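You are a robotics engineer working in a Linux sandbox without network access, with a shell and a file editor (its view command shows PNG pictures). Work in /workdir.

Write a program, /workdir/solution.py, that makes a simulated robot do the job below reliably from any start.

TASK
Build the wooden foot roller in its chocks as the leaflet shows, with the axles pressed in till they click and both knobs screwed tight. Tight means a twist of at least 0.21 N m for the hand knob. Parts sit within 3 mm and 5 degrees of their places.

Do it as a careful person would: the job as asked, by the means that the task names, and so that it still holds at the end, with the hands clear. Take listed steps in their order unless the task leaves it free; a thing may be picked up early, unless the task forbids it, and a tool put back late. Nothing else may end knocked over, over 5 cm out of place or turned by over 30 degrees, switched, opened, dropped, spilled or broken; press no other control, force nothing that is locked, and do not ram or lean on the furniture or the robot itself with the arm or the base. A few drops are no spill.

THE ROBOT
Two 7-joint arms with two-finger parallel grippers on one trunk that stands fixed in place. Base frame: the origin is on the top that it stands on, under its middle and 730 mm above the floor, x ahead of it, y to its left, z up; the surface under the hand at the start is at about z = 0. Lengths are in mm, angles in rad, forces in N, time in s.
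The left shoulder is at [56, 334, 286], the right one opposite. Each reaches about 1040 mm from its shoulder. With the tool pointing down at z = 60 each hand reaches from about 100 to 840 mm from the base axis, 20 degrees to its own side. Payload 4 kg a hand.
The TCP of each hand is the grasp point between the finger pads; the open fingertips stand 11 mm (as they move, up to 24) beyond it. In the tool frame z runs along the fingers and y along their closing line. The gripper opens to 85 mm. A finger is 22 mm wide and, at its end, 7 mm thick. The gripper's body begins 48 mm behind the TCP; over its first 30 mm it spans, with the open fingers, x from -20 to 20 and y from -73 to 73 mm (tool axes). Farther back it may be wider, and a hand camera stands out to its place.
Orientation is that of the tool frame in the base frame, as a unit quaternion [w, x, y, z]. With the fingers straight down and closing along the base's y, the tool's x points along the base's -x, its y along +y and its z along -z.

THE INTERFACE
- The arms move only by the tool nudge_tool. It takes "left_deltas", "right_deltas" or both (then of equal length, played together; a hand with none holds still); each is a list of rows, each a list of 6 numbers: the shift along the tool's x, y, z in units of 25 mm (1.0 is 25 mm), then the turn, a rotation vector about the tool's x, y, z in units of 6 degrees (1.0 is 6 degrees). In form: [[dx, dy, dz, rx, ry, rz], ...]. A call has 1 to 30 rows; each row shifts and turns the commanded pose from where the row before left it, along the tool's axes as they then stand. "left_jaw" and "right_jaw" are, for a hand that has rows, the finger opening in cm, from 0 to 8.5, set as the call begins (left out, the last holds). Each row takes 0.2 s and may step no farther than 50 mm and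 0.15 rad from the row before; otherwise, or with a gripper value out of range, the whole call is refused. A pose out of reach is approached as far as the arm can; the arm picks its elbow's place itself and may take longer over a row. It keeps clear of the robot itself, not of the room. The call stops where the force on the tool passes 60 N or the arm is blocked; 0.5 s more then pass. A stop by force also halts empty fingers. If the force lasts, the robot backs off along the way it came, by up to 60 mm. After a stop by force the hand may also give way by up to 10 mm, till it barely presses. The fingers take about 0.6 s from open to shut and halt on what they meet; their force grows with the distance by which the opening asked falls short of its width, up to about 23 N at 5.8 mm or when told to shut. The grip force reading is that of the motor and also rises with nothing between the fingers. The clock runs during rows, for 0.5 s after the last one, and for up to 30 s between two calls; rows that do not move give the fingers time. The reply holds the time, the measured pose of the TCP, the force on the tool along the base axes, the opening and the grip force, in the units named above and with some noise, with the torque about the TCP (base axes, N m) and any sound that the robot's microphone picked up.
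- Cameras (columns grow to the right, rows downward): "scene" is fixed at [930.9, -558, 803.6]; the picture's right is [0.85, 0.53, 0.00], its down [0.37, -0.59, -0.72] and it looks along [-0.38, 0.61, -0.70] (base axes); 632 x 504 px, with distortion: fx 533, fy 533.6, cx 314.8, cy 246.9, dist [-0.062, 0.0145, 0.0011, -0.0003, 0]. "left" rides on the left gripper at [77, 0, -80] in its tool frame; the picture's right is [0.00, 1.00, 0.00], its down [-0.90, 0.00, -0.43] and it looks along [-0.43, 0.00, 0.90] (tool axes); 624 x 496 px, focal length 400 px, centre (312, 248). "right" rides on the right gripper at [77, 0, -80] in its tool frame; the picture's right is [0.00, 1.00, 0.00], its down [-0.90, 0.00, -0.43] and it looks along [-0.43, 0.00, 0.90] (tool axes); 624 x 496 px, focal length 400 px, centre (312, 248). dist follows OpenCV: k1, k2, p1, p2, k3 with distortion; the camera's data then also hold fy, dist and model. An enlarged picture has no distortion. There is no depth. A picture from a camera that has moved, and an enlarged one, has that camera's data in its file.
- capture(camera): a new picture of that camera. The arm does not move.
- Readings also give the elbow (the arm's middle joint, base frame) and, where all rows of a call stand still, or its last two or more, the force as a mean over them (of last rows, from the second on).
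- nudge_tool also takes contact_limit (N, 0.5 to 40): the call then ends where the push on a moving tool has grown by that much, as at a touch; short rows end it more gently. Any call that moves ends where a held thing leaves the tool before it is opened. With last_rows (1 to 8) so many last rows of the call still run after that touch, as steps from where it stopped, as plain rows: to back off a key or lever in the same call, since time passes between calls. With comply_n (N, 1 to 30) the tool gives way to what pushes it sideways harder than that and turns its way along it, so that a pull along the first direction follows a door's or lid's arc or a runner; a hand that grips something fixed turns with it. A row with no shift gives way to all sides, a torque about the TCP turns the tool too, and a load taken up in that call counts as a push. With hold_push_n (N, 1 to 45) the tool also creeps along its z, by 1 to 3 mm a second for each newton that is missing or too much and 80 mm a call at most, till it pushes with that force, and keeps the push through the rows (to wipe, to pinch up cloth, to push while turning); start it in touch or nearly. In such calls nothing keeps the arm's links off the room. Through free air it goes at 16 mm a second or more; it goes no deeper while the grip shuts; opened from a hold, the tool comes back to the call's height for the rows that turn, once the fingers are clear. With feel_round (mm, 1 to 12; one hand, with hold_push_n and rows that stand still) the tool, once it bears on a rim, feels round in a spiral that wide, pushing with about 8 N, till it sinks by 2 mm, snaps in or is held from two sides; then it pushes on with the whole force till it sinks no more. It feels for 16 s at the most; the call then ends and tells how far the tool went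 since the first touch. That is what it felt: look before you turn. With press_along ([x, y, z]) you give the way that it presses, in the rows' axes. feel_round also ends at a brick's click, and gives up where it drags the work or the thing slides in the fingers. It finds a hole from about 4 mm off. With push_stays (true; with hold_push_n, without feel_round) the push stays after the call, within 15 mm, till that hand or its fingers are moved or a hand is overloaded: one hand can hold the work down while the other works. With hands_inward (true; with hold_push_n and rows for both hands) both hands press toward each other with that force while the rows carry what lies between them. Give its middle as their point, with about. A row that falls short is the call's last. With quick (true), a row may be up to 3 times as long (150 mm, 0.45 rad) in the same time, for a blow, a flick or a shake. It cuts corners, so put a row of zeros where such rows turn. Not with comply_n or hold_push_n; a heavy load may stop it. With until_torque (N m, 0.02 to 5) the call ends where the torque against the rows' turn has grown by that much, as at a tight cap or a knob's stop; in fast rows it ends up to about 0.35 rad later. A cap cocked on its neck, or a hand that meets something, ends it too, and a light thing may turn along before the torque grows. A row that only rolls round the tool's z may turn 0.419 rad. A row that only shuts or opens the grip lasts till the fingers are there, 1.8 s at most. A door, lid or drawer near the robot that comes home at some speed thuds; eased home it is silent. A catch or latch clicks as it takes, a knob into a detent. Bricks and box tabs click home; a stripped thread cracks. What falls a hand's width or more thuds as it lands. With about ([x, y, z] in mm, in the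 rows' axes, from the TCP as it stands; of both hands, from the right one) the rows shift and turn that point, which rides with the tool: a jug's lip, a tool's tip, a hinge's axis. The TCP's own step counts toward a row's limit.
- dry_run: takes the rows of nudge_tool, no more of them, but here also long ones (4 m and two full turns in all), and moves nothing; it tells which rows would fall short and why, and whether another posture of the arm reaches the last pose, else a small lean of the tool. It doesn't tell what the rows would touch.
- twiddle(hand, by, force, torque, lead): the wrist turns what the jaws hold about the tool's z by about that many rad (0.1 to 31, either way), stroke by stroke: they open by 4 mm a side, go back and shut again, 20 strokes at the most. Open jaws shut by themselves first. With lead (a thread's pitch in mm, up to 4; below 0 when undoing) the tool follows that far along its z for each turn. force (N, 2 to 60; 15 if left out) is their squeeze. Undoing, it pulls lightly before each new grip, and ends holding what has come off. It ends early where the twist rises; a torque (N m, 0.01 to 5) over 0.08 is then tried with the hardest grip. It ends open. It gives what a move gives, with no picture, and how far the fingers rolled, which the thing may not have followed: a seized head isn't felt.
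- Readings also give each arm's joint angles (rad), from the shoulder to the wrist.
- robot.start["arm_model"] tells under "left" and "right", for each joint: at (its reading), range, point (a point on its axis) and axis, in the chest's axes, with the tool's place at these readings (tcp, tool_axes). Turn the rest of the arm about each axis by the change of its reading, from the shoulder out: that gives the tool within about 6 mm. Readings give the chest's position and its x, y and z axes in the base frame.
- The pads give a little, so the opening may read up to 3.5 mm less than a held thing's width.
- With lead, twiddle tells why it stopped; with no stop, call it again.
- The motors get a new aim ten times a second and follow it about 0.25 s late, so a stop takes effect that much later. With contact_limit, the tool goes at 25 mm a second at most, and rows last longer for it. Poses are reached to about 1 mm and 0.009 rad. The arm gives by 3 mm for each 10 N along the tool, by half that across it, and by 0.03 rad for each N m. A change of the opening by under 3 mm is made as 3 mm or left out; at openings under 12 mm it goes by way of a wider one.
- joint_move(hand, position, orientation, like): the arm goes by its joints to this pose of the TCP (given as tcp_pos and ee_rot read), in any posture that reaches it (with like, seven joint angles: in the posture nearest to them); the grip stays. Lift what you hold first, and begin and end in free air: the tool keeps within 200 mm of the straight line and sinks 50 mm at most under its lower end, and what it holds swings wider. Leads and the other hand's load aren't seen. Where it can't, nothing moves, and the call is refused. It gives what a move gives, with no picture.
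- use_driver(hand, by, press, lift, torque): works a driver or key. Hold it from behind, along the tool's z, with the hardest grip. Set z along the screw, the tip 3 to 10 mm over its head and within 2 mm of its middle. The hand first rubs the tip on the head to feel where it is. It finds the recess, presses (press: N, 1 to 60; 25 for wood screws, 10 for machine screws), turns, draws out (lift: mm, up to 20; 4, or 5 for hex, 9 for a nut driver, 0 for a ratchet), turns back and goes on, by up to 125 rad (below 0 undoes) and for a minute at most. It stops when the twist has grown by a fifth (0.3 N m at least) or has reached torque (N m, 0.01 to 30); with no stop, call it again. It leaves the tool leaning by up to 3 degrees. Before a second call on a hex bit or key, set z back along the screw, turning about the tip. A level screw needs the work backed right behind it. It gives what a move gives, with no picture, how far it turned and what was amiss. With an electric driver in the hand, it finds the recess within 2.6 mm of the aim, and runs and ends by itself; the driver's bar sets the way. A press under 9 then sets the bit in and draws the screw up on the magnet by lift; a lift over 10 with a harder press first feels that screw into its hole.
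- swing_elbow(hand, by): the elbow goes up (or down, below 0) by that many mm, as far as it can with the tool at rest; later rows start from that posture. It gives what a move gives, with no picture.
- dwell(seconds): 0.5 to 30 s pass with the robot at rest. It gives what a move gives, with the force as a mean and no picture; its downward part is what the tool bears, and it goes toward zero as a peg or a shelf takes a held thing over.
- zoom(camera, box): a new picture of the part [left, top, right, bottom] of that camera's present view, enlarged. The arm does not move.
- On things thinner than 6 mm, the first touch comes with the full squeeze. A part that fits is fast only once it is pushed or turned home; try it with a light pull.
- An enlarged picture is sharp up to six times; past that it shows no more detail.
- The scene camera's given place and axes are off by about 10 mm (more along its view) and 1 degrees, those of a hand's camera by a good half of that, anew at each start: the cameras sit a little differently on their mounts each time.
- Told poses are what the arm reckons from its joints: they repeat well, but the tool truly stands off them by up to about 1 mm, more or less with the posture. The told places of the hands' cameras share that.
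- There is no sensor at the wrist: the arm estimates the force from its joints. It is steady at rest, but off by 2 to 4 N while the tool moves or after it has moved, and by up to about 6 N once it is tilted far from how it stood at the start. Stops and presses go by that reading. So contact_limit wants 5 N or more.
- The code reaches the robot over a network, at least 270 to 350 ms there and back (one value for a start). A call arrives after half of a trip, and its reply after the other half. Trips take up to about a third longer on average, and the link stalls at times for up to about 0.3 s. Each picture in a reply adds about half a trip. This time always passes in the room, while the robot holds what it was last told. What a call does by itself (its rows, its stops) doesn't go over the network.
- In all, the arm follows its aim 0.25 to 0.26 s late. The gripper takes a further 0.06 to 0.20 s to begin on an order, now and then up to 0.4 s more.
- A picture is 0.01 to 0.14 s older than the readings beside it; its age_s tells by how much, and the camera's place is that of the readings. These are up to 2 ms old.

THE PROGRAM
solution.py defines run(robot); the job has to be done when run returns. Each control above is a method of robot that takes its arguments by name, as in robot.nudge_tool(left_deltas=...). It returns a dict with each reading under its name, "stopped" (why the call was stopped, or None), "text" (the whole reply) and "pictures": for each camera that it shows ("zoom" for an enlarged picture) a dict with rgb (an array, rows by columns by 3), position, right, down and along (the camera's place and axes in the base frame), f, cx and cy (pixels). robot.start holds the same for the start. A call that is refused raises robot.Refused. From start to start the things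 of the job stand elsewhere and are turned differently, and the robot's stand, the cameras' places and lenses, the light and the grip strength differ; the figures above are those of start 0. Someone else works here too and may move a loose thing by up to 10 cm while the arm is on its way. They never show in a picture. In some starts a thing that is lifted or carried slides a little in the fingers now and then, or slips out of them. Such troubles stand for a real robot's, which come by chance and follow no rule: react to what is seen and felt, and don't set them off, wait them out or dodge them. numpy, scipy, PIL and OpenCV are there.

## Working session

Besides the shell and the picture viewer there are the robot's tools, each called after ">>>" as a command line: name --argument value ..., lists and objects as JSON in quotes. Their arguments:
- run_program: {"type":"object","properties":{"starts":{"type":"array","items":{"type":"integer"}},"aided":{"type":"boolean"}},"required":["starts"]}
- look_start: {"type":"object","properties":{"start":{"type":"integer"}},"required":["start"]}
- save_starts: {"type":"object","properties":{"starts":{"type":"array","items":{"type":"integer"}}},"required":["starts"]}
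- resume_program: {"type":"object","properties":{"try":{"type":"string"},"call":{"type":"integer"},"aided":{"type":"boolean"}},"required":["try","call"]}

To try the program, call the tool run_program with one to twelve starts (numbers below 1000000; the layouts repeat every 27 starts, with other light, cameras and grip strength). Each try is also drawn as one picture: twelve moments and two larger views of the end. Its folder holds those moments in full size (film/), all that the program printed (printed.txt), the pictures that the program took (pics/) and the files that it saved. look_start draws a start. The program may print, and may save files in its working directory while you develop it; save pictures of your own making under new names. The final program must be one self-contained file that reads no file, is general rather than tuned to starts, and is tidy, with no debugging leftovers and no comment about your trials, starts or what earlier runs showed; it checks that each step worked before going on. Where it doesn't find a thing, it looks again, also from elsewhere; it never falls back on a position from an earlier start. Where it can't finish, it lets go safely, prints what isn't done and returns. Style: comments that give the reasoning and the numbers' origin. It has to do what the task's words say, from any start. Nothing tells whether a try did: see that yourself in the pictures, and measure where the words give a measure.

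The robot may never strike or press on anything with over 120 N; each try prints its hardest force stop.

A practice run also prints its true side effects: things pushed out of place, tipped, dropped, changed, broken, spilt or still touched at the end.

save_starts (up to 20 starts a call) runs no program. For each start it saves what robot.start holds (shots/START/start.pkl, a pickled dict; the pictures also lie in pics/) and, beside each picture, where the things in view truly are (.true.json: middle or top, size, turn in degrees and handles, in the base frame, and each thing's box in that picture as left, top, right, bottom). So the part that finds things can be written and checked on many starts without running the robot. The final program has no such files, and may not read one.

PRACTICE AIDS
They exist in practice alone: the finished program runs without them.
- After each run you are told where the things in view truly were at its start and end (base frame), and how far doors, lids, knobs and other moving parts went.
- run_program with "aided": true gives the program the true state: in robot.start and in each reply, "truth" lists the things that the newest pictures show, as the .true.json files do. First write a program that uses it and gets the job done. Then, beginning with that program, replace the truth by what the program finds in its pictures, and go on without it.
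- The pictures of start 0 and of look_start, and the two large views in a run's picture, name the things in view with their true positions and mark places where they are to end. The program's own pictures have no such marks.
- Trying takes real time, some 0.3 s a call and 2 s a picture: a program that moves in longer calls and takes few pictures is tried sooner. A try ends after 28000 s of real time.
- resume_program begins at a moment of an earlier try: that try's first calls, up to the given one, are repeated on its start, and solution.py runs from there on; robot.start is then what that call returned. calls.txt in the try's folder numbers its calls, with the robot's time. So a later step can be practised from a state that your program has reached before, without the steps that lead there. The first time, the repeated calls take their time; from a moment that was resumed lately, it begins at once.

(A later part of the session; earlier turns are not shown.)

```bash
cd /workdir && cat src/30_arm.py src/40_room.py
```

```text
# ---------------------------------------------------------------------------
# The arms
# ---------------------------------------------------------------------------

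class Trouble(Exception):
    """The job can't go on; the message says why."""


class Setback(Exception):
    """A step went wrong in a way that a look round and a new try may mend."""


def tool_axes(yaw, tilt=0.0):
    """The tool's axes as columns. At yaw 0 the fingers close along y and the camera is on the robot's side.

    A tilt turns the tool about the fingers' closing line, the camera's side upward.
    """
    return Rotation.from_euler("ZY", [yaw, 180 + tilt], degrees=True).as_matrix()


# What a hand holds: how far under the TCP it reaches when upright, the tool's tilt for that, and
# how far its axis stands off the tool's x = 0 (the fingers centre it along y).
Load = collections.namedtuple("Load", "kind hang tilt shift")


class Arm:
    """One arm with its hand and camera. It keeps track of the commanded pose, as rows are steps from it."""

    REACH = 728.0   # from shoulder to wrist, just short of the 735 mm of the straight arm

    def __init__(self, robot, hand):
        self.robot, self.hand = robot, hand
        self.side = 1 if hand == "left" else -1
        self.reply = robot.start
        self.fix = np.zeros(6)       # the camera's mounting error
        self.offset = np.zeros(3)    # from the TCP's reading to the TCP that goes with the camera's told place
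        self.rail = None             # the base rail as this arm measures it
        self.load = None
        self.clicks = 0              # how many it has heard
        self.shoulder = np.array(robot.start["chest position"]) + robot.start["arm_model"][hand]["point"][1]
        self.adopt()

    def read(self, name):
        return np.array(self.reply[f"{self.hand}_{name}"], float)

    @property
    def pos(self):
        return self.read("tcp_pos") + self.offset

    @property
    def rot(self):
        return Rotation.from_quat(np.roll(self.read("ee_rot"), -1)).as_matrix()

    @property
    def gap(self):
        return float(self.read("finger_gap"))

    def said(self, words):
        return words in self.reply["text"]

    def call(self, control, **arguments):
        self.reply = getattr(self.robot, control)(**arguments)
        self.clicks += self.said("snap") or self.said("click")

    def adopt(self, near_yaw=None):
        """Takes the measured pose for the commanded one, as after a stop or a control that moves by itself."""
        self.aim, self.aim_rot = self.pos, self.rot
        if near_yaw is None:   # the last joint is in the middle of its range at a yaw of about 150 to the arm's side
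            near_yaw = self.side * (150 - np.degrees(self.read("joint angles")[6]))
        self.yaw = near_yaw + wrap(bearing(self.aim_rot[:, 1]) - 90 - near_yaw)
        self.tilt = float(np.degrees(np.arctan2(self.aim_rot[2, 0], -self.aim_rot[2, 2])))

    def wrist(self, pos, yaw, tilt):
        """The wrist's place for this pose, from the shoulder."""
        return pos - WRIST * tool_axes(yaw, tilt)[:, 2] - self.shoulder

    def reaches(self, pos, yaw=0.0, tilt=0.0):
        return 300 < np.linalg.norm(self.wrist(pos, yaw, tilt)) < self.REACH - 3

    def within_reach(self, pos, yaw, tilt):
        """The place itself or, if it is too far, the nearest one at its height. High waypoints are drawn in so."""
        wrist = self.wrist(pos, yaw, tilt)
        beyond = level(wrist) - np.sqrt(self.REACH ** 2 - wrist[2] ** 2)
        return pos - max(beyond, 0.0) * at_height(wrist, 0) / level(wrist)

    def rows(self, poses):
        """The rows that lead from the commanded pose through these (place, yaw, tilt)."""
        rows, pos, rot = [], self.aim, self.aim_rot
        for place, yaw, tilt in poses:
            after = tool_axes(yaw, tilt)
            turn = Rotation.from_matrix(rot.T @ after).as_rotvec(degrees=True)
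            rows.append(np.r_[rot.T @ (place - pos) / 25, turn / 6].tolist())
            pos, rot = place, after
        return rows

    def line(self, pos, yaw, tilt, step, turn):
        """Poses on the way from the commanded one to this one, at most `step` mm and `turn` degrees apart."""
        start, end = np.r_[self.aim, self.yaw, self.tilt], np.r_[pos, yaw, tilt]
        count = np.ceil(max(1, np.linalg.norm(pos - self.aim) / step, np.linalg.norm((end - start)[3:]) / turn))
        return [(self.within_reach(p[:3], p[3], p[4]), p[3], p[4]) for p in np.linspace(start, end, int(count) + 1)[1:]]

    def can_take(self, pos, yaw, tilt):
        """Whether the joints allow this pose, coming down to it from above."""
        poses = self.line(at_height(pos, 230), yaw, tilt, 150, 40) + [(pos, yaw, tilt)]
        return "every row is in reach" in self.robot.dry_run(**{f"{self.hand}_deltas": self.rows(poses)})["text"]

    def move(self, pos=None, yaw=None, tilt=None, jaw=None, step=40.0, rest=0, loaded=False, **options):
        """Goes in a straight line, `step` mm a row, and rests for some rows. False if a contact limit ended it.

        A loaded arm gives way, so that its reading says nothing of the commanded pose.
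        """
        pos = self.aim if pos is None else np.array(pos, float)
        yaw = self.yaw if yaw is None else yaw
        tilt = self.tilt if tilt is None else tilt
        length = np.linalg.norm(pos - self.aim)
        poses = self.line(pos, yaw, tilt, step, 7.5)   # a row may turn by 8.6 degrees
        rows = self.rows(poses) + [[0.0] * 6] * rest
        if jaw is not None:
            options[f"{self.hand}_jaw"] = jaw / 10
        for first in range(0, len(rows), 30):
            self.call("nudge_tool", **{f"{self.hand}_deltas": rows[first:first + 30]}, **options)
            if self.reply["stopped"]:
                self.adopt((self.yaw + yaw) / 2)
                if self.said("left the tool"):
                    self.load = None
                    raise Setback(f"a part slipped out of the {self.hand} hand")
                if self.said("as much as was asked"):
                    return False
                raise Setback(f"the {self.hand} arm was stopped")
        self.aim, self.aim_rot, self.yaw, self.tilt = poses[-1][0], tool_axes(yaw, tilt), yaw, tilt
        if not loaded:
            self.learn(0.3 if length < 30 else 0.1)
        return True

    def learn(self, share):
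        """Puts a share of the miss down to the commanded pose; the rest is chance (0.35 mm, 2 after a long move)."""
        miss, twist = self.pos - self.aim, Rotation.from_matrix(self.rot @ self.aim_rot.T).as_rotvec()
        if np.linalg.norm(miss) > 12 or np.linalg.norm(twist) > 0.1:
            self.adopt(self.yaw)
            raise Setback(f"the {self.hand} arm fell short of a pose")
        self.aim = self.aim + share * miss
        self.aim_rot = Rotation.from_rotvec(share * twist).as_matrix() @ self.aim_rot

    def rise(self, z, **options):
        self.move(at_height(self.aim, z), **options)

    @property
    def travel_height(self):
        """The height at which the fingers and their load pass 25 mm over the rods."""
        return ROD_TOP + 25 + (self.load.hang if self.load else 28)

    def travel(self, pos, yaw, tilt=0.0, jaw=None):
        """Goes up, across and down to a pose."""
        high = max(self.travel_height, pos[2])
        if self.aim[2] < self.travel_height - 3:
            self.rise(self.travel_height)
        self.move(at_height(pos, high), yaw, tilt, jaw, rest=int(high == pos[2]))
        if high > pos[2]:
            self.move(pos, rest=1)

    def go_home(self):
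        """Goes by its joints to a pose beside the table's middle, in a posture with the elbow up and the wrist free."""
        self.rise(max(self.aim[2], 400), loaded=True)
        turn = np.roll(Rotation.from_matrix(tool_axes(self.side * 90)).as_quat(), 1)
        self.call("joint_move", hand=self.hand, position=[380.0, self.side * 540.0, 400.0], orientation=turn.tolist(),
                  like=[-0.9, 0.3, -0.4, 1.5, 0.1, 1.4, 1.9])
        self.adopt(self.side * 90)

    def park(self):
        """Makes way for the other arm."""
        place = np.array([380.0, self.side * 540.0, 340.0])
        if level(self.aim - place) > 10:
            self.travel(place, self.side * 90)

    def touches(self, pos, limit=7.0):
        """Goes to a place at 25 mm a second; True if it met something on the way. The force reading wanders by 4 N."""
        return not self.move(pos, step=5.0, contact_limit=limit)

    def feel_round(self):
        """Lets what the hand holds find its hole or its rod, under a light push."""
        self.call("nudge_tool", **{f"{self.hand}_deltas": [[0.0] * 6] * 3}, hold_push_n=8, feel_round=4)
        self.adopt(self.yaw)
        self.rise(self.aim[2] + 7, loaded=True)   # the push stays in the commanded pose, some 6 mm of it
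        self.adopt(self.yaw)

    def set_jaw(self, gap):
        self.move(jaw=gap, rest=3, loaded=True)

    def look(self):
        return View(self.robot.capture(camera=self.hand)["pictures"][self.hand], self.gap, self.fix)

    def calibrate(self):
        """Finds the base rail and, from its holes as seen from all round, the camera's mounting error."""
        for place in ([440, 0, 330], [440, -90, 360], [440, 90, 360], [400, 0, 400]):
            self.travel(np.array(place, float), self.side * 20, jaw=85)
            views = [self.look()]
            rail = find_base_rail(views[0])
            if rail is not None:
                break
        else:
            raise Trouble("the base rail is not to be seen")
        offsets = [views[0].tool_pos - self.pos]
        for along, ahead, z, yaw in ((0, -20, 215, 25), (-20, 0, 230, 70), (40, 0, 240, 110), (0, 10, 215, 160),
                                     (40, 70, 270, 180)):
            self.travel(rail.point(self.side * along, ahead, z), self.side * yaw)
            views.append(self.look())
            offsets.append(views[-1].tool_pos - self.pos)
        for _ in range(2):   # the second round measures the holes with the corrected camera
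            self.fix, rail, count, error = adjust_camera(views, rail, self.fix)
        if count < 4 or error > 0.6:
            raise Trouble("too few of the base rail's holes show to set the camera by them")
        self.rail, self.offset = rail, np.mean(offsets, 0)
        self.aim = self.aim + self.offset


# ---------------------------------------------------------------------------
# Room for the hand
# ---------------------------------------------------------------------------

@functools.lru_cache(maxsize=None)
def hand_balls(gap):
    """The hand's outside as balls (x, y, z, radius) in its tool frame, too close for an axle to pass between."""
    def slab(*spans):
        return list(itertools.product(*(np.linspace(a, b, int(np.ceil((b - a) / 7)) + 1) for a, b in spans)))

    points = slab((-20, 20), (-38, 38), (-PALM, -PALM))
    points += slab((-53, 65), (-16, 16), (-78, -78)) + list(40 * unit(np.arange(0, 360, 10)) - [0, 0, 80])   # the body
    points += slab((65, 95), (-45, 45), (-78, -78)) + slab((95, 95), (-45, 45), (-110, -85))                 # the camera
    for corners in finger_hulls(gap):
        edges = corners.reshape(-1, 2, 3)
        for a, b in zip(edges, np.roll(edges, 1, 0)):
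            for ends in np.linspace(a, b, int(np.linalg.norm(a[0] - b[0]) / 6) + 2):
                points += list(np.linspace(*ends, 5))
    wrist = [(0, 0, z, 46) for z in range(-125, -340, -20)]
    return np.r_[np.c_[points, np.zeros(len(points))], wrist]


class Block:
    """Something in the hand's way: a level rectangle, widened all round by a radius and solid up to its top."""

    def __init__(self, place, size=(0.0, 0.0), radius=0.0):
        self.place, self.size, self.radius = place, size, radius

    @staticmethod
    def of(part):
        if part.lying is None:
            return Block(Rail(part.top, 0), radius=part.radius)
        return Block(Rail(part.top, part.lying), (part.length, 2 * part.radius))

    def beside(self, points):
        along, ahead = self.place.local(points)
        return np.hypot(np.maximum(np.abs(along) - self.size[0] / 2, 0), np.maximum(np.abs(ahead) - self.size[1] / 2, 0)) - self.radius

    def distance(self, points):
        return np.hypot(np.maximum(self.beside(points), 0), np.maximum(points[..., 2] - self.place.middle[2], 0))

    def corners(self):
        return self.place.corners(np.add(self.size, 2 * self.radius + 2), MAT_TOP, self.place.middle[2])


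def crowding(base, blocks, pos, yaw, tilt, jaw):
    """A cost for how near the hand comes to things in this pose, and so on its way down to it; infinite if too near.

    Behind the mat lie things that aren't surveyed (the leaflet stands there), so the hand had better stay over it.
    """
    balls = hand_balls(jaw)
    points, radii = pos + balls[:, :3] @ tool_axes(yaw, tilt).T, balls[:, 3]
    near = [block for block in blocks if block.beside(pos) < 125 + 4 * abs(tilt)]
    room = min([(points[:, 2] - radii)[balls[:, 2] < -45].min() - MAT_TOP]
               + [(block.distance(points) - radii).min() for block in near])
    behind = (radii - base.local(points)[1]).max() - MAT_SIZE[1] / 2
    return np.inf if room < 3 or behind > 90 else 3 * max(15 - room, 0) + 0.3 * max(behind, 0)
```

```bash
cd /workdir && cat src/50_job.py
```

```text
# ---------------------------------------------------------------------------
# The job
# ---------------------------------------------------------------------------

Grip = collections.namedtuple("Grip", "cost arm part yaw tilt")


def tcp_for(handle, yaw, tilt=0.0):
    """Where the TCP is when this point lies between the pads."""
    return handle - GRIP_DEPTH * tool_axes(yaw, tilt)[:, 2]


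def opening(part):
    """The opening with which the fingers come round a part. A lying one is less well measured."""
    return 2 * part.radius + (16 if part.lying is None else 24)


class Job:
    """What is known of the kit, and the steps that build it."""

    def __init__(self, robot):
        self.robot = robot
        self.arms = [Arm(robot, "left"), Arm(robot, "right")]
        self.arm = self.arms[0]      # the one at work; the other is parked
        self.open = [slot for slots in STEPS.values() for slot in slots]
        self.parts = []              # the loose round parts, with the axles in the stand
        self.stand = self.top = None
        self.emptied = set()         # the stand's holes that were seen empty

    @property
    def base(self):
        return self.arm.rail

    def run(self):
        for arm in self.arms:
            arm.go_home()
        for arm in self.arms:
            self.use(arm).calibrate()
        setbacks, surveyed = 0, False
        while self.open:
            slots = next(left for left in ([s for s in step if s in self.open] for step in STEPS.values()) if left)
            try:
                if not surveyed:
                    self.survey()
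                    surveyed = True
                if slots[0].kind == "rail":
                    self.fit_top_rail(slots[0])
                else:
                    self.fit_round_part(slots)
            except Setback as setback:
                print(f"Setback: {setback}.")
                setbacks, surveyed = setbacks + 1, False
                if setbacks > 12:
                    raise Trouble("too many setbacks") from setback
                self.let_go()

    def use(self, arm):
        if arm is not self.arm:
            self.arm.park()
            self.arm = arm
        return arm

    def let_go(self):
        """Frees the working hand, setting down what it holds, and brings the arm back to its known posture."""
        arm = self.arm
        try:
            if arm.load is not None:
                self.put_down([arm])
        except Setback as setback:
            print(f"Setback: {setback}.")
        if arm.load is None and arm.gap < 60:
            arm.set_jaw(round(arm.gap) + 10)
        arm.go_home()

    # ----- What stands where -----

    def blocks(self, but=None):
        """All that is known to stand on the mat."""
        base = self.base
        blocks = [Block(Rail(at_height(base.middle, 22), base.angle), CHOCKS_SIZE), Block(base, RAIL_SIZE)]
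        blocks += [Block(Rail(base.point(place, 0, ROD_TOP), 0), radius=4) for place in (-ROD_PLACE, ROD_PLACE)]
        fitted = [slot for slots in STEPS.values() for slot in slots if slot not in self.open and slot.kind != "rail"]
        parts = self.parts + [Part(s.kind, base.point(s.place, 0, s.bottom + SIZES[s.kind][1] / 2)) for s in fitted]
        blocks += [Block(bar, size) for bar, size in ((self.stand, STAND_SIZE), (self.top, RAIL_SIZE)) if bar not in (None, but)]
        return blocks + [Block.of(part) for part in parts if part is not but]

    def missing(self):
        """How many parts of each kind are still needed and haven't been found."""
        found = [part.kind for part in self.parts] + ["rail"] * (self.top is not None)
        return collections.Counter(slot.kind for slot in self.open) - collections.Counter(found)

    def survey(self):
        """Looks along the mat with both hands and, if parts are missing then, along both its edges too."""
        views = []
        for rows in ((0,), (-150, 170)):
            for arm in sorted(self.arms, key=lambda arm: arm is not self.arm):
                self.use(arm)
                for row, ahead in enumerate(rows):
                    # A view shows 290 mm of the mat's length, so that each part shows in two at least.
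                    for along in (440, 330, 220, 110, 0)[::-1 if row else 1]:
                        arm.travel(arm.rail.point(arm.side * along, ahead, 310), arm.side * 90, jaw=85)
                        views.append(arm.look())
            self.take_stock(views)
            if not self.missing():
                return
        for kind, count in self.missing().items():
            if kind in SIZES:
                self.parts += lying_parts(views, self.base, kind, [block.corners() for block in self.blocks()], count)

    def take_stock(self, views):
        base = self.base
        if STEPS["top rail"][0] in self.open:
            self.top = find_bar(views, base, RAIL_SIZE, RAIL_TOP, [])
        self.stand = find_bar(views, base, STAND_SIZE, STAND_TOP, [(self.top, RAIL_SIZE)] if self.top else [])
        self.parts = upright_parts(views, base)
        if self.stand is not None and self.missing()["axle"]:
            self.parts += [Part("axle", self.stand.point(place, 0, AXLE_TOP - SIZES["axle"][1] / 2))
                           for place in STAND_PLACES if place not in self.emptied]

    # ----- Choosing a grip -----

    def yaw_at_rail(self, arm, rail):
        """The fingers close across the rail, where no neighbour stands."""
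        return rail.angle - 90 + arm.side * 90

    def fitters(self, slot):
        """The arms that reach over this slot with the part in the hand."""
        z = {"axle": 125, "spacer": 270}.get(slot.kind, 205)
        return [arm for arm in self.arms if arm.reaches(arm.rail.point(slot.place, 0, z))]

    def grips(self, arm, part, tilts):
        """The ways in which this arm has room to take a part, best first."""
        if part.lying is None:
            yaws = arm.side * np.arange(30, 271, 10)
        else:
            yaws = [yaw for yaw in part.lying + 180 * np.arange(-3, 3) if -15 < arm.side * yaw < 280]
        blocks, grips = self.blocks(but=part), []
        for yaw, tilt in itertools.product(yaws, tilts):
            pos = tcp_for(part.handle, yaw, tilt)
            if arm.reaches(pos + [0, 0, 50], yaw, tilt):
                cost = crowding(self.base, blocks, pos, yaw, tilt, opening(part))
                cost += 0.03 * abs(yaw - arm.side * 90) + 0.3 * abs(tilts.index(tilt)) + 20 * (arm is not self.arm)
                grips.append(Grip(cost, arm, part, float(yaw), tilt))
        return sorted((grip for grip in grips if np.isfinite(grip.cost)), key=lambda grip: grip.cost)

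    def choose(self, slots):
        """The best (grip, slot) by which one arm takes an upright part straight to its place, or None."""
        options = []
        for part, arm in itertools.product(self.parts, self.arms):
            places = [slot for slot in slots if slot.kind == part.kind and arm in self.fitters(slot)]
            if places and part.lying is None:
                along = self.base.local(part.middle)[0]
                for grip, slot in itertools.product(self.grips(arm, part, [0])[:1], places):
                    # Each side has the parts for its own half; those near the middle, in reach of both arms, go last.
                    cost = grip.cost + 100 * (along * slot.place < 0) - 0.03 * arm.side * (along + slot.place)
                    options.append((cost, grip, slot))
        return min(options, key=lambda option: option[0])[1:] if options else None

    # ----- Taking and setting down -----

    def close_on(self, pos, width):
        """Shuts the fingers, which stand at this place, and checks that something this wide is between them."""
        arm = self.arm
        arm.set_jaw(0)
        if not width - 5 < arm.gap < width + 3:   # the pads give by up to 3.5 mm
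            found = arm.gap
            arm.set_jaw(width + 16)
            raise Setback(f"the fingers shut to {found:.0f} mm where {width:.0f} were expected")

    def descend(self, pos):
        """Comes straight down to a grip, feeling its way. A first stop may be the force reading's wander."""
        arm = self.arm
        arm.move(at_height(pos, arm.aim[2]))
        if arm.touches(pos) and arm.touches(pos) and arm.pos[2] > pos[2] + 3:
            raise Setback("the hand met something on its way down to a part")

    def sight(self, part):
        """Measures a part anew from where the hand is, as somebody may have moved it."""
        view = self.arm.look()
        if part.lying is not None:
            spots = lying_spots(view, self.base, part.kind, [b.corners() for b in self.blocks(but=part)], part.middle)
            seen = spots[0][1] if spots else None
        elif part.kind == "axle":
            place = min(STAND_PLACES, key=lambda place: level(self.stand.point(place) - part.middle))
            if holes_near(view, self.stand, [place], STAND_HOLE_RADIUS):
                self.emptied.add(place)
            stand = None if place in self.emptied else refine_bar([view], self.stand, STAND_SIZE)
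            seen = stand and Part("axle", stand.point(place, 0, part.middle[2]))
        else:
            seen = sight_upright(view, part)
        if seen is None:
            raise Setback(f"the {part.kind} part is not where it was seen")
        part.middle, part.lying = seen.middle, seen.lying

    def take(self, grip):
        arm, part, yaw, tilt = self.use(grip.arm), grip.part, grip.yaw, grip.tilt
        if part.lying is None:
            arm.travel(tcp_for(part.handle, yaw, tilt) + [0, 0, 110 if part.kind == "axle" else 90], yaw, tilt, opening(part))
            self.sight(part)
        else:   # its outline is plainest from straight above; the camera looks down at a tilt of 25 degrees
            arm.travel(part.middle + [0, 0, 275] - tool_axes(yaw, 20) @ CAMERA_POS, yaw, 20, 85)
            self.sight(part)
            yaw += wrap(part.lying - yaw, 180)
            arm.travel(at_height(tcp_for(part.handle, yaw, tilt), 170), yaw, tilt, opening(part))
        self.descend(tcp_for(part.handle, yaw, tilt))
        if part.lying is None and tilt == 0 and part.kind != "axle":
            self.sight(part)
        self.close_on(arm.aim, 2 * part.radius)
        self.parts.remove(part)
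        taken_at, across = arm.pos, arm.rot[:, 0]
        if part.lying is None:
            hang = taken_at[2] - part.middle[2] + part.length / 2
            arm.load = Load(part.kind, hang, tilt, (part.handle - taken_at - GRIP_DEPTH * arm.rot[:, 2]) @ across)
        else:
            upright = tilt - 90 * np.sign(tilt)
            arm.load = Load(part.kind, part.length / 2 + GRIP_DEPTH * np.cos(np.radians(upright)), upright, 0.0)
        arm.rise(arm.aim[2] + 25, step=8)
        arm.rise(arm.travel_height, rest=1)
        if part.kind == "axle":   # the hole that it leaves tells better than the stand's outline where it stood
            place = min(STAND_PLACES, key=lambda place: level(self.stand.point(place) - part.middle))
            self.emptied.add(place)
            for hole in holes_near(arm.look(), self.stand, [place], STAND_HOLE_RADIUS).values():
                arm.load = arm.load._replace(shift=at_height(hole - taken_at, 0) @ across)

    def free_spots(self, takers):
        """Places on the mat with room round them that one of these arms reaches, best first."""
        spots = mat_grid(self.base, MAT_TOP, 25.0).reshape(-1, 3)
        spots = spots[self.base.covers(spots, MAT_SIZE, -45)]
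        room = np.min([block.beside(spots) for block in self.blocks()], 0)
        cost = 0.1 * np.linalg.norm(spots - self.arm.aim, axis=1) - np.minimum(room, 90)
        return [spots[i] for i in np.argsort(cost)
                if room[i] > 35 and all(any(arm.reaches(at_height(spots[i], 200)) for arm in arms) for arms in (takers, [self.arm]))]

    def put_down(self, takers):
        """Stands the working hand's load upright on a free spot where one of these arms can take it again."""
        arm, load = self.arm, self.arm.load
        if load.kind not in SIZES or load.kind == "axle":
            raise Trouble(f"the {load.kind} can't be set down")
        radius, length = SIZES[load.kind]
        blocks, poses = self.blocks(), []
        for rank, spot in enumerate(self.free_spots(takers)[:30:3]):
            for yaw in arm.side * np.arange(30.0, 271, 20):
                pos = at_height(tcp_for(spot, yaw, load.tilt), MAT_TOP + load.hang)
                cost = crowding(self.base, blocks, pos, yaw, load.tilt, 2 * radius + 16) + 2 * rank + 0.03 * abs(yaw - arm.yaw)
                if np.isfinite(cost) and arm.reaches(pos + [0, 0, 150], yaw, load.tilt):
                    poses.append((cost, spot, pos, yaw))
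        for _, spot, pos, yaw in sorted(poses, key=lambda pose: pose[0])[:40]:
            if arm.can_take(pos, yaw, load.tilt):
                break
        else:
            raise Trouble(f"there is no free spot for the {load.kind} part")
        arm.travel(pos + [0, 0, 25], yaw, load.tilt)
        arm.touches(pos - [0, 0, 5])
        arm.set_jaw(2 * radius + 16)
        arm.load = None
        self.parts.append(Part(load.kind, at_height(spot, MAT_TOP + length / 2)))
        arm.rise(arm.aim[2] + 50, step=15)

    def fetch(self, slots):
        """Brings a part that lies, is hemmed in or is out of the right arm's reach to where it can be taken well."""
        parts = [part for part in self.parts if any(slot.kind == part.kind for slot in slots)]
        if not parts:
            raise Setback("parts are missing: " + ", ".join(f"{count} {kind}" for kind, count in self.missing().items()))
        # A lying part is turned by 90 degrees with the tool, whose camera or wrist must clear the mat both times.
        grips = [grip for part in parts for arm in self.arms
                 for grip in self.grips(arm, part, [0, 20, -20, 35] if part.lying is None else [45, 55, -30, -22])]
        for grip in sorted(grips, key=lambda grip: grip.cost + 0.2 * level(grip.part.middle - grip.arm.shoulder))[:40]:
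            if self.use(grip.arm).can_take(tcp_for(grip.part.handle, grip.yaw, grip.tilt), grip.yaw, grip.tilt):
                self.take(grip)
                return self.put_down(self.fitters(next(slot for slot in slots if slot.kind == grip.part.kind)))
        raise Setback(f"there is no room to take the {parts[0].kind} part")

    # ----- Fitting -----

    def lower(self, place, rim, bottom):
        """Brings the load over a place on the base rail, past the height `rim`, till its underside is at `bottom`."""
        arm, load = self.arm, self.arm.load
        yaw = self.yaw_at_rail(arm, arm.rail)
        target = arm.rail.point(place) - load.shift * tool_axes(yaw)[:, 0]
        arm.travel(at_height(target, rim + load.hang + SLIDE + 10), yaw)
        for _ in range(4):
            if not arm.touches(at_height(target, bottom + load.hang - 3)):
                return
            high = arm.pos[2] - load.hang - bottom
            if high < 3:
                return
            arm.feel_round()
            target = arm.aim
            if arm.pos[2] - load.hang - bottom > high - 1.5 and high < SLIDE + 3:
                return   # it is home, and has slid in the fingers
        raise Setback(f"the {load.kind} part won't go on")

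    def release(self, jaw):
        self.arm.set_jaw(jaw)
        self.arm.load = None

    def fit_round_part(self, slots):
        choice = self.choose(slots)
        if choice is None:
            return self.fetch(slots)
        grip, slot = choice
        self.take(grip)
        if slot.kind == "axle":
            self.press_axle(slot)
        elif slot.kind == "knob":
            self.lower(slot.place, ROD_TOP, ROD_TOP - KNOB_CUP)
            self.screw_knob(slot)
        elif slot.kind == "spacer":
            self.lower(slot.place, ROD_TOP, slot.bottom)
        else:   # a lower roller has to drop the last 15 mm by itself, as the axle's top would meet the palm
            self.lower(slot.place, AXLE_TOP, max(slot.bottom, AXLE_TOP - PALM + 7 - self.arm.load.hang))
        self.release(opening(grip.part))
        self.open.remove(slot)

    def press_axle(self, slot):
        """Presses in steps of some 5 N till it clicks. It slides up to the palm at 16 N, so a rim shows by its height."""
        arm, before = self.arm, self.arm.clicks
        self.lower(slot.place, RAIL_TOP, slot.bottom + 1)
        for _ in range(3):
            for _ in range(16):
                in_hole = arm.pos[2] < AXLE_TOP - PALM + 8
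                if arm.clicks > before or arm.read("ft_force")[2] > (48 if in_hole else 24):
                    break
                arm.rise(arm.aim[2] - 4, loaded=True)
            arm.rise(arm.pos[2] + 1, loaded=True)
            if arm.clicks > before:
                return
            arm.feel_round()
        self.release(30)
        raise Trouble("an axle won't click")

    def screw_knob(self, slot):
        """Runs the knob down its thread, about six turns, and then measures how tight it is."""
        arm = self.arm
        over, yaw = arm.rail.point(slot.place), arm.yaw
        arm.load = None   # the rod holds it from here on
        for _ in range(6):
            arm.call("twiddle", hand=arm.hand, by=25, lead=THREAD_PITCH, torque=0.35, force=15)
            tight = arm.said("rose to the torque")
            arm.adopt()
            arm.move(at_height(over, max(arm.aim[2], slot.bottom + SIZES["knob"][1] + 2)), yaw, 0, jaw=48, rest=1)
            if tight and self.twist() > 0.28:
                return
        raise Trouble("a knob won't come tight")

    def twist(self):
        """The twist (N m) that the knob bears: it is turned on with the hardest grip, up to 0.4 or till the pads slip.

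        Single readings wander by 0.15 N m, so three are averaged, and the aim lies well over the 0.21 asked for.
        """
        arm, yaw = self.arm, self.arm.yaw
        arm.set_jaw(0)
        slack = []
        for _ in range(3):
            arm.move(rest=3, loaded=True)
            slack.append(arm.read("moment")[2])
        twists = []
        while len(twists) < 3 or (len(twists) < 15 and np.mean(twists[-3:]) < 0.4):
            arm.move(yaw=arm.yaw - 1.5, rest=3, loaded=True)
            twists.append(arm.read("moment")[2] - np.mean(slack))
        arm.set_jaw(48)
        arm.move(yaw=yaw)
        return float(np.mean(twists[-3:]))

    def fit_top_rail(self, slot):
        if self.top is None:
            raise Setback("the top rail is missing")
        arm = self.use(min(self.arms, key=lambda arm: level(self.top.middle - arm.shoulder) - 60 * (arm is self.arm)))
        arm.travel(self.top.point(-arm.side * 30, 0, 260), self.yaw_at_rail(arm, self.top), jaw=85)
        top = find_top_rail(arm.look())
        if top is None:
            raise Setback("the top rail is not where it was seen")
        self.top, yaw, jaw = top, self.yaw_at_rail(arm, top), RAIL_SIZE[1] + 10
        blocks = self.blocks(but=top)
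        # The fingertips end 4 mm over the mat. Beside the rollers there may be room for the hand at the rail's ends only.
        ways = [(crowding(self.base, blocks, top.point(along, 0, RAIL_TOP + 9), yaw, 0, jaw) + 0.6 * abs(along), along)
                for along in range(-130, 131, 10)]
        cost, along = min(ways)
        if not np.isfinite(cost):
            raise Setback("there is no room to take the top rail")
        arm.travel(top.point(along, 0, 170), yaw, jaw=jaw)
        self.descend(top.point(along, 0, RAIL_TOP + 9))
        holes = holes_near(arm.look(), top, TOP_PLACES, TOP_HOLE_RADIUS)
        if len(holes) < 2 or level(Rail.through(list(holes), list(holes.values())).point(along) - top.point(along)) > 4:
            raise Setback("the top rail is not where it was seen")
        top = Rail.through(list(holes), list(holes.values()))
        self.close_on(arm.aim, RAIL_SIZE[1])
        if abs(along) > 20:   # too far from its middle to lift it: it is drawn clear and taken anew
            away = 25 * np.sign(self.base.local(top.middle)[1]) * unit(self.base.angle - 90)
            arm.move(arm.aim + away, step=5, loaded=True)
            self.top = Rail(top.middle + away, top.angle)
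            return arm.set_jaw(jaw)
        arm.load = Load("rail", arm.pos[2] - MAT_TOP, 0, at_height(top.middle - arm.pos, 0) @ arm.rot[:, 0])
        arm.rise(arm.aim[2] + 25, step=8)
        self.lower(slot.place, ROD_TOP, slot.bottom)
        self.release(jaw + 10)
        self.top = Rail(self.base.point(0, 0, slot.bottom + RAIL_THICKNESS), self.base.angle)
        self.open.remove(slot)


def run(robot):
    job = Job(robot)
    try:
        job.run()
    except (Trouble, Setback, robot.Refused) as trouble:
        undone = [name for name, slots in STEPS.items() if any(slot in job.open for slot in slots)]
        print(f"Not finished, as {trouble}. Not done: {', '.join(undone)}.")
        job.let_go()
    else:
        job.arm.park()
        print("The foot roller is built.")
```

```bash
cd /workdir && cat build.sh && ls dev tmp runs && cat dev/log.py dev/main.py dev/e10.py dev/off.py
```

```text
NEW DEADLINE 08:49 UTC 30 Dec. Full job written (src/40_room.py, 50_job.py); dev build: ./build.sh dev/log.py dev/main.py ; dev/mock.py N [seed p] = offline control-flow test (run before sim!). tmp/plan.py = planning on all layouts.
Run 014 (aided logs): 27 ok, 33 ok, 36 axle slipped out and lay on the top rail (451,7,32) -> lying axle recovery needed
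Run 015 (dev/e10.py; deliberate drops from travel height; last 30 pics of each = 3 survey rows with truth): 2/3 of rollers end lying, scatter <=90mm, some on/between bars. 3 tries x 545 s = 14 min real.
#!/bin/bash
# build.sh [extra dev files...]  -> solution.py
cd /workdir; cat src/*.py "$@" > solution.py; python3 -m py_compile solution.py && wc -l solution.py
dev:
base.py
base2.py
e1.py
e10.py
e2.py
e3.py
e4.py
e5.py
e6.py
e7.py
e8.py
e9.py
geo.py
log.py
main.py
mock.py
off.py

runs:
003_start4
004_start4
005_start4
006_start4
007_start2
008_start27
008_start30
008_start32
008_start33
008_start34
008_start47
009_start28
009_start29
009_start40
010_start29
011_start29
012_start27
013_start27
013_start33
013_start36
014_start27
014_start33
014_start36
015_start28
015_start29
015_start39

tmp:
a.png
b.png
c.png
c1.py
c2.py
corr4r.npy
drops.py
g1.py
g2.py
g3.py
k1.py
k2.py
k3.py
k4.py
k5.py
k6.py
k7.py
k8.py
k9.py
ortho.py
plan.py
t.py


# ---- development only: logging wrapper ----
import pickle
from PIL import Image
_LOG=open('log.txt','w')
def log(*a): _LOG.write(" ".join(map(str,a))+"\n"); _LOG.flush()
_call=Arm.call
def _c(self,control,**k):
    _call(self,control,**k); L=self.reply; h=self.hand
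    import inspect
    fr=[f.function for f in inspect.stack(0)[1:7] if f.function not in('move','call','run','_c','<module>','_run_code','_run_module_as_main')][:3]
    extra=[l.replace('the force on the tool changed by as much as was asked','TOUCH').split('; the commanded pose')[0][:300] for l in L['text'].split('\n') if l and not l.startswith(('left_','right_','chest','time')) and 'allow' not in l]
    o={a:b for a,b in k.items() if not a.endswith('deltas') and a not in('hand','like','orientation','position')}
    log(f"{L['time']:.1f} {h[0]} {'<'.join(fr)} {control if control!='nudge_tool' else ''} {o or ''} -> {self.pos.round(1).tolist()} y{wrap(bearing(self.rot[:,1])-90):.1f} F{L[h+'_ft_force']} gap {L[h+'_finger_gap']} {extra or ''}")
Arm.call=_c
_N=[0]
class _Rob:
    def __init__(s,r): s._r=r; s.start=r.start if 'arm_model' in r.start and 'left' in (r.start.get('pictures') or {}) else {**r.start,**{k:v for k,v in pickle.load(open('/workdir/shots/0/start.pkl','rb')).items() if k in('arm_model','pictures')}}; s.Refused=r.Refused; s.truth=r.start.get('truth'); s.pic=None
    def __getattr__(s,n):
        f=getattr(s._r,n)
        def g(**k):
            r=f(**k)
            if r.get('truth') is not None: s.truth=r['truth']
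            if r.get('pictures'): s.pic=list(r['pictures'].values())[0]
            return r
        return g
_look=Arm.look
def _l(self,*a,**k):
    v=_look(self,*a,**k); p=self.robot.pic; _N[0]+=1; name=f'v{_N[0]:03d}'
    import inspect
    tag=inspect.stack(0)[1].function
    Image.fromarray(p['rgb']).save(name+'.png')
    d={k:x for k,x in p.items() if k!='rgb'}
    d.update(state={k:x for k,x in self.reply.items() if k not in('pictures','text','arm_model')},truth=self.robot.truth,hand=self.hand,fix=self.fix.copy(),tag=tag,
             rail=None if self.rail is None else (self.rail.middle,self.rail.angle))
    pickle.dump(d,open(name+'.pkl','wb')); log('   PIC',name,tag,'off',(v.tool_pos-self.pos).round(2)); v.name=name; v.truth=self.robot.truth
    return v
Arm.look=_l
def scene(robot,P,name,w=60):
    sc=robot.start['pictures'].get('scene') or robot.capture(camera='scene')['pictures']['scene']
    q=np.array(P)-sc['position']; d=q@sc['along']
    u,v=q@sc['right']/d*sc['f']+sc['cx'],q@sc['down']/d*sc['f']+sc['cy']
    r=robot.zoom(camera='scene',box=[int(b) for b in(max(u-w,0),max(v-w*.8,0),min(u+w,630),min(v+w*.8,500))])
    Image.fromarray(r['pictures']['zoom']['rgb']).save(name+'.png'); return r.get('truth')

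_run=run
_print=print
def print(*a): _print(*a); log('PRINT',*a)
def _wrap(name,show):
    f=getattr(Job,name)
    def g(self,*a,**k):
        r=f(self,*a,**k); log('##',name,show(self,r,*a)); return r
    setattr(Job,name,g)
_pp=lambda p:f"{p.kind}{p.middle.round(1).tolist()}{'' if p.lying is None else p.lying}"
_wrap('survey',lambda s,r:f"{[_pp(p) for p in s.parts]} stand {s.stand and (s.stand.middle.round(1),s.stand.angle)} top {s.top and (s.top.middle.round(1),s.top.angle)} missing {dict(s.missing())}")
_wrap('choose',lambda s,r,*a:r and f"{r[0].arm.hand} {_pp(r[0].part)} cost {r[0].cost:.0f} yaw {r[0].yaw} {r[1]}")
_wrap('sight',lambda s,r,p:_pp(p))
_wrap('take',lambda s,r,g:f"{s.arm.load}")
_wrap('twist',lambda s,r:r)
def run(robot):
    _run(_Rob(robot))

def run(robot):
    robot=_Rob(robot); j=Job(robot); rng=np.random.default_rng(int(abs(robot.start['right_tcp_pos'][1])*10))
    for a in j.arms: a.go_home()
    for a in j.arms: j.use(a).calibrate()
    j.survey()
    def state(tag):
        robot.capture(camera='scene'); log('STATE',tag,[(t['name'][:6],[round(c) for c in t['centre']],t['tilt']) for t in robot.truth])
    slots=lambda n:[s for s in STEPS[n] if s in j.open]
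    for _ in range(3): j.fit_round_part(slots('axles'))
    for n in ['axles']*2+['knobs']*2+['lower rollers']*4+['upper rollers']*3+['spacers']:
        try:
            c=j.choose(slots(n)) or j.choose([Slot('knob',0,138)])
            if not c: continue
            g,s=c; j.take(g); a=j.arm; to=a.rail.point(s.place,0,a.aim[2]); f=rng.uniform(.1,.85); p=a.aim+f*(to-a.aim)
            a.move(p); way=(to-p)/level(to-p); k=a.load.kind; a.load=None
            a.move(p+60*way,jaw=60,step=48,rest=4); state(f'{k} from {p.round()} off {np.round(a.rail.local(p))}')
            if s in j.open and s.kind!='axle' and 0: j.open.remove(s)
        except Setback as e: log('PRINT',e); j.let_go()
    for ahead in(0,-150,170):
        for a in sorted(j.arms,key=lambda a:a is not j.arm):
            j.use(a)
            for al in(440,330,220,110,0): a.travel(a.rail.point(a.side*al,ahead,310),a.side*90,jaw=85); a.look()
    j.arm.park(); state('end')
import glob,pickle,sys,os,time
import numpy as np,cv2
for _f in sorted(glob.glob('/workdir/src/*.py')): exec(compile(open(_f).read(),_f,'exec'),globals())
def load(n,fix=None):
    d=pickle.load(open(n+'.pkl','rb')); d['rgb']=cv2.imread(n+'.png')[...,::-1]; h=d['hand']; st=d['state']; rail=None
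    if 'fix' in d:
        fx=d['fix']; rail=d['rail'] and Rail(*d['rail'])
        if rail is None:
            for f in sorted(glob.glob(os.path.dirname(n)+'/v*.pkl')):
                e=pickle.load(open(f,'rb'))
                if e['hand']==h and e['rail']: fx=e['fix']; rail=Rail(*e['rail']); break
    else:
        x=np.load(os.path.dirname(n)+f'/fix_{h[0]}.npy'); fx=x[:6]; rail=Rail(x[6:9],x[9])
    v=View(d,st[h+'_finger_gap'],fx if fix is None else fix); v.truth=d.get('truth'); v.name=n; v.d=d; v.rail=rail; return v
def shot(s,h):
    d=pickle.load(open(f'/workdir/shots/{s}/start.pkl','rb')); return View(d['pictures'][h],d[h+'_finger_gap'])
def surveys():
    out={}
    for d in sorted(glob.glob('/workdir/runs/008*')): out[d[-11:]]=[load(f'{d}/{h}{i}') for h in 'lr' for i in range(7)]
    for d in sorted(glob.glob('/workdir/runs/009*')): out[d[-11:]]=[load(f'{d}/v{i:03d}') for i in range(1,21)]
    return out
def truths(vs):
    th={}
    for v in vs:
        for t in v.truth or []: th[(t['name'],tuple(np.round(np.array(t['centre'])/4)))]=t
    return list(th.values())
def tile(ims,cols,out):
    h=max(i.shape[0] for i in ims); w=max(i.shape[1] for i in ims); M=np.zeros(((len(ims)+cols-1)//cols*h,cols*w,3),np.uint8)
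    for k,i in enumerate(ims): M[k//cols*h:k//cols*h+i.shape[0],k%cols*w:k%cols*w+i.shape[1]]=np.clip(i,0,255)
    cv2.imwrite(out,M[...,::-1])
```

```bash
cd /workdir && cat dev/mock.py && ls runs/014_start33 runs/014_start36 | head -40 && cat runs/014_start33/printed.txt | head -40
```

```text
# control-flow test of solution.py with a kinematic mock and stored pictures (vision results patched)
import sys,os,pickle,json,numpy as np,tempfile
from scipy.spatial.transform import Rotation as Ro
n=int(sys.argv[1]) if len(sys.argv)>1 else 0
os.chdir(tempfile.mkdtemp()); G={'__name__':'sol'}; exec(compile(open('/workdir/solution.py').read(),'solution.py','exec'),G); globals().update({k:v for k,v in G.items() if not k.startswith('__')})
th={}
for c in ['scene','left','right']:
    for t in json.load(open(f'/workdir/shots/{n}/pics/000_{c}.true.json'))['things']: th[(t['name'],tuple(t['centre']))]=t
T=list(th.values()); sp=[t['centre'] for t in T if t['name']=='spacer']; base=Rail([sp[0][0]-100,np.mean(sp,0)[1],28],90)
tr=[t for t in T if 'holes' in t['name']][0]; rng=np.random.default_rng(int(sys.argv[2]) if len(sys.argv)>2 else 0); P=float(sys.argv[3]) if len(sys.argv)>3 else 0
class M:
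    class Refused(Exception): pass
    def __init__(s):
        s.start=pickle.load(open(f'/workdir/shots/{n}/start.pkl','rb')); s.st={k:v for k,v in s.start.items() if k not in('pictures','arm_model')}; s.n=0
    def rep(s,**k): s.n+=1; return {**s.st,'text':'heard: snap rose to the torque every row is in reach','stopped':None,'pictures':{},**k}
    def nudge_tool(s,**k):
        h='left' if 'left_deltas' in k else 'right'; p=np.array(s.st[h+'_tcp_pos'],float); R=Ro.from_quat(np.roll(s.st[h+'_ee_rot'],-1)); assert 1<=len(k[h+'_deltas'])<=30
        for r in k[h+'_deltas']:
            r=np.array(r); assert np.linalg.norm(r[:3])<=2 and np.linalg.norm(r[3:])*6<=8.59,r
            p+=R.apply(r[:3]*25); R=R*Ro.from_rotvec(r[3:]*6,degrees=True)
        s.st[h+'_tcp_pos']=p.tolist(); s.st[h+'_ee_rot']=np.roll(R.as_quat(),1).tolist(); s.st[h+'_moment']=[0,0,0.5*np.any(np.array(k[h+'_deltas'])[:,5])]
        if h+'_jaw' in k:
            assert 0<=k[h+'_jaw']<=8.5; f=sys._getframe(); w=0
            while f:
                if f.f_code.co_name=='close_on': w=f.f_locals['width']
                f=f.f_back
            s.st[h+'_finger_gap']=k[h+'_jaw']*10 or w
        if 'contact_limit' in k and rng.random()<P: return s.rep(stopped='x',text='as much as was asked')
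        return s.rep()
    def joint_move(s,hand,position,orientation,like): s.st[hand+'_tcp_pos']=position; s.st[hand+'_ee_rot']=orientation; return s.rep()
    def dry_run(s,**k): assert len(list(k.values())[0])<=30; return s.rep()
    def twiddle(s,**k): return s.rep()
    def dwell(s,**k): return s.rep()
    def capture(s,camera):
        if camera=="scene": return s.rep(truth=T)
        R=Ro.from_quat(np.roll(s.st[camera+'_ee_rot'],-1)).as_matrix(); A=R@CAMERA_AXES
        return s.rep(pictures={camera:{**s.start['pictures'][camera],'position':np.array(s.st[camera+'_tcp_pos'])+R@CAMERA_POS,'right':A[:,0],'down':A[:,1],'along':A[:,2]}})
def job():
    f=sys._getframe()
    while not isinstance(f.f_locals.get('self'),Job): f=f.f_back
    return f.f_locals['self']
def both(name,f):
    o=G[name]
    def g(*a,**k):
        if rng.random()<0.1: o(*a,**k)
        return f(*a,**k)
    G[name]=g
first=[Part(t['name'].split()[0],t['centre'],t['yaw']+90 if t['tilt']>45 else None) for t in T if 'roller' in t['name'] or t['name']=='spacer']+[Part('knob',base.point(350,-90,24)),Part('knob',base.point(400,130,24))]
def now():
    j=job(); L[:]=[p for p in j.parts if p.kind!='axle']+[p for p in L if p.lying is not None and p not in j.parts and not j.parts] if seen[0] else first; seen[0]=1; return L
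L=[]; seen=[0]; hold={}
def up(v,b,*a):
    j=job(); ps=[p for p in j.parts if p.kind!='axle']+[p for p in hold.get('ly',[]) if not hold.get('given')] if seen[0] else first
    seen[0]=1; hold['ly']=[p for p in ps if p.lying is not None]; hold['given']=False; return [p for p in ps if p.lying is None]
def ly(v,b,kind,*a): hold['given']=True; return [p for p in hold['ly'] if p.kind==kind]
both('upright_parts',up); both('lying_parts',ly)
both('find_base_rail',lambda v:base); both('adjust_camera',lambda v,r,f:(f,r,6,.1))
both('find_bar',lambda v,b,size,top,o:(job().top or Rail(at_height(tr['centre'],28),tr['yaw'])) if top==28 else Rail(base.point(-300,-95,36),90))
both('refine_bar',lambda v,b,s:b); both('sight_upright',lambda v,p:p if rng.random()>P/4 else None); both('find_top_rail',lambda v:job().top)
both('lying_spots',lambda v,b,k,s,near=None:[(1,p) for p in job().parts if near is not None and level(p.middle-near)<1])
both('holes_near',lambda v,r,pl,rad:{p:r.point(p) for p in pl} if len(pl)>1 or job().arm.load else {})
m=M(); G['run'](m); print(m.n,'calls',os.getcwd())
runs/014_start33:
calls.txt
film.png
log.txt
printed.txt
solution.py
v001.pkl
v001.png
v002.pkl
v002.png
v003.pkl
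v003.png
v004.pkl
v004.png
v005.pkl
v005.png
v006.pkl
v006.png
v007.pkl
v007.png
v008.pkl
v008.png
v009.pkl
v009.png
v010.pkl
v010.png
v011.pkl
v011.png
v012.pkl
v012.png
v013.pkl
v013.png
v014.pkl
v014.png
v015.pkl
v015.png
v016.pkl
v016.png
v017.pkl
v017.png
Setback: the studded part is not where it was seen.
The foot roller is built.
```

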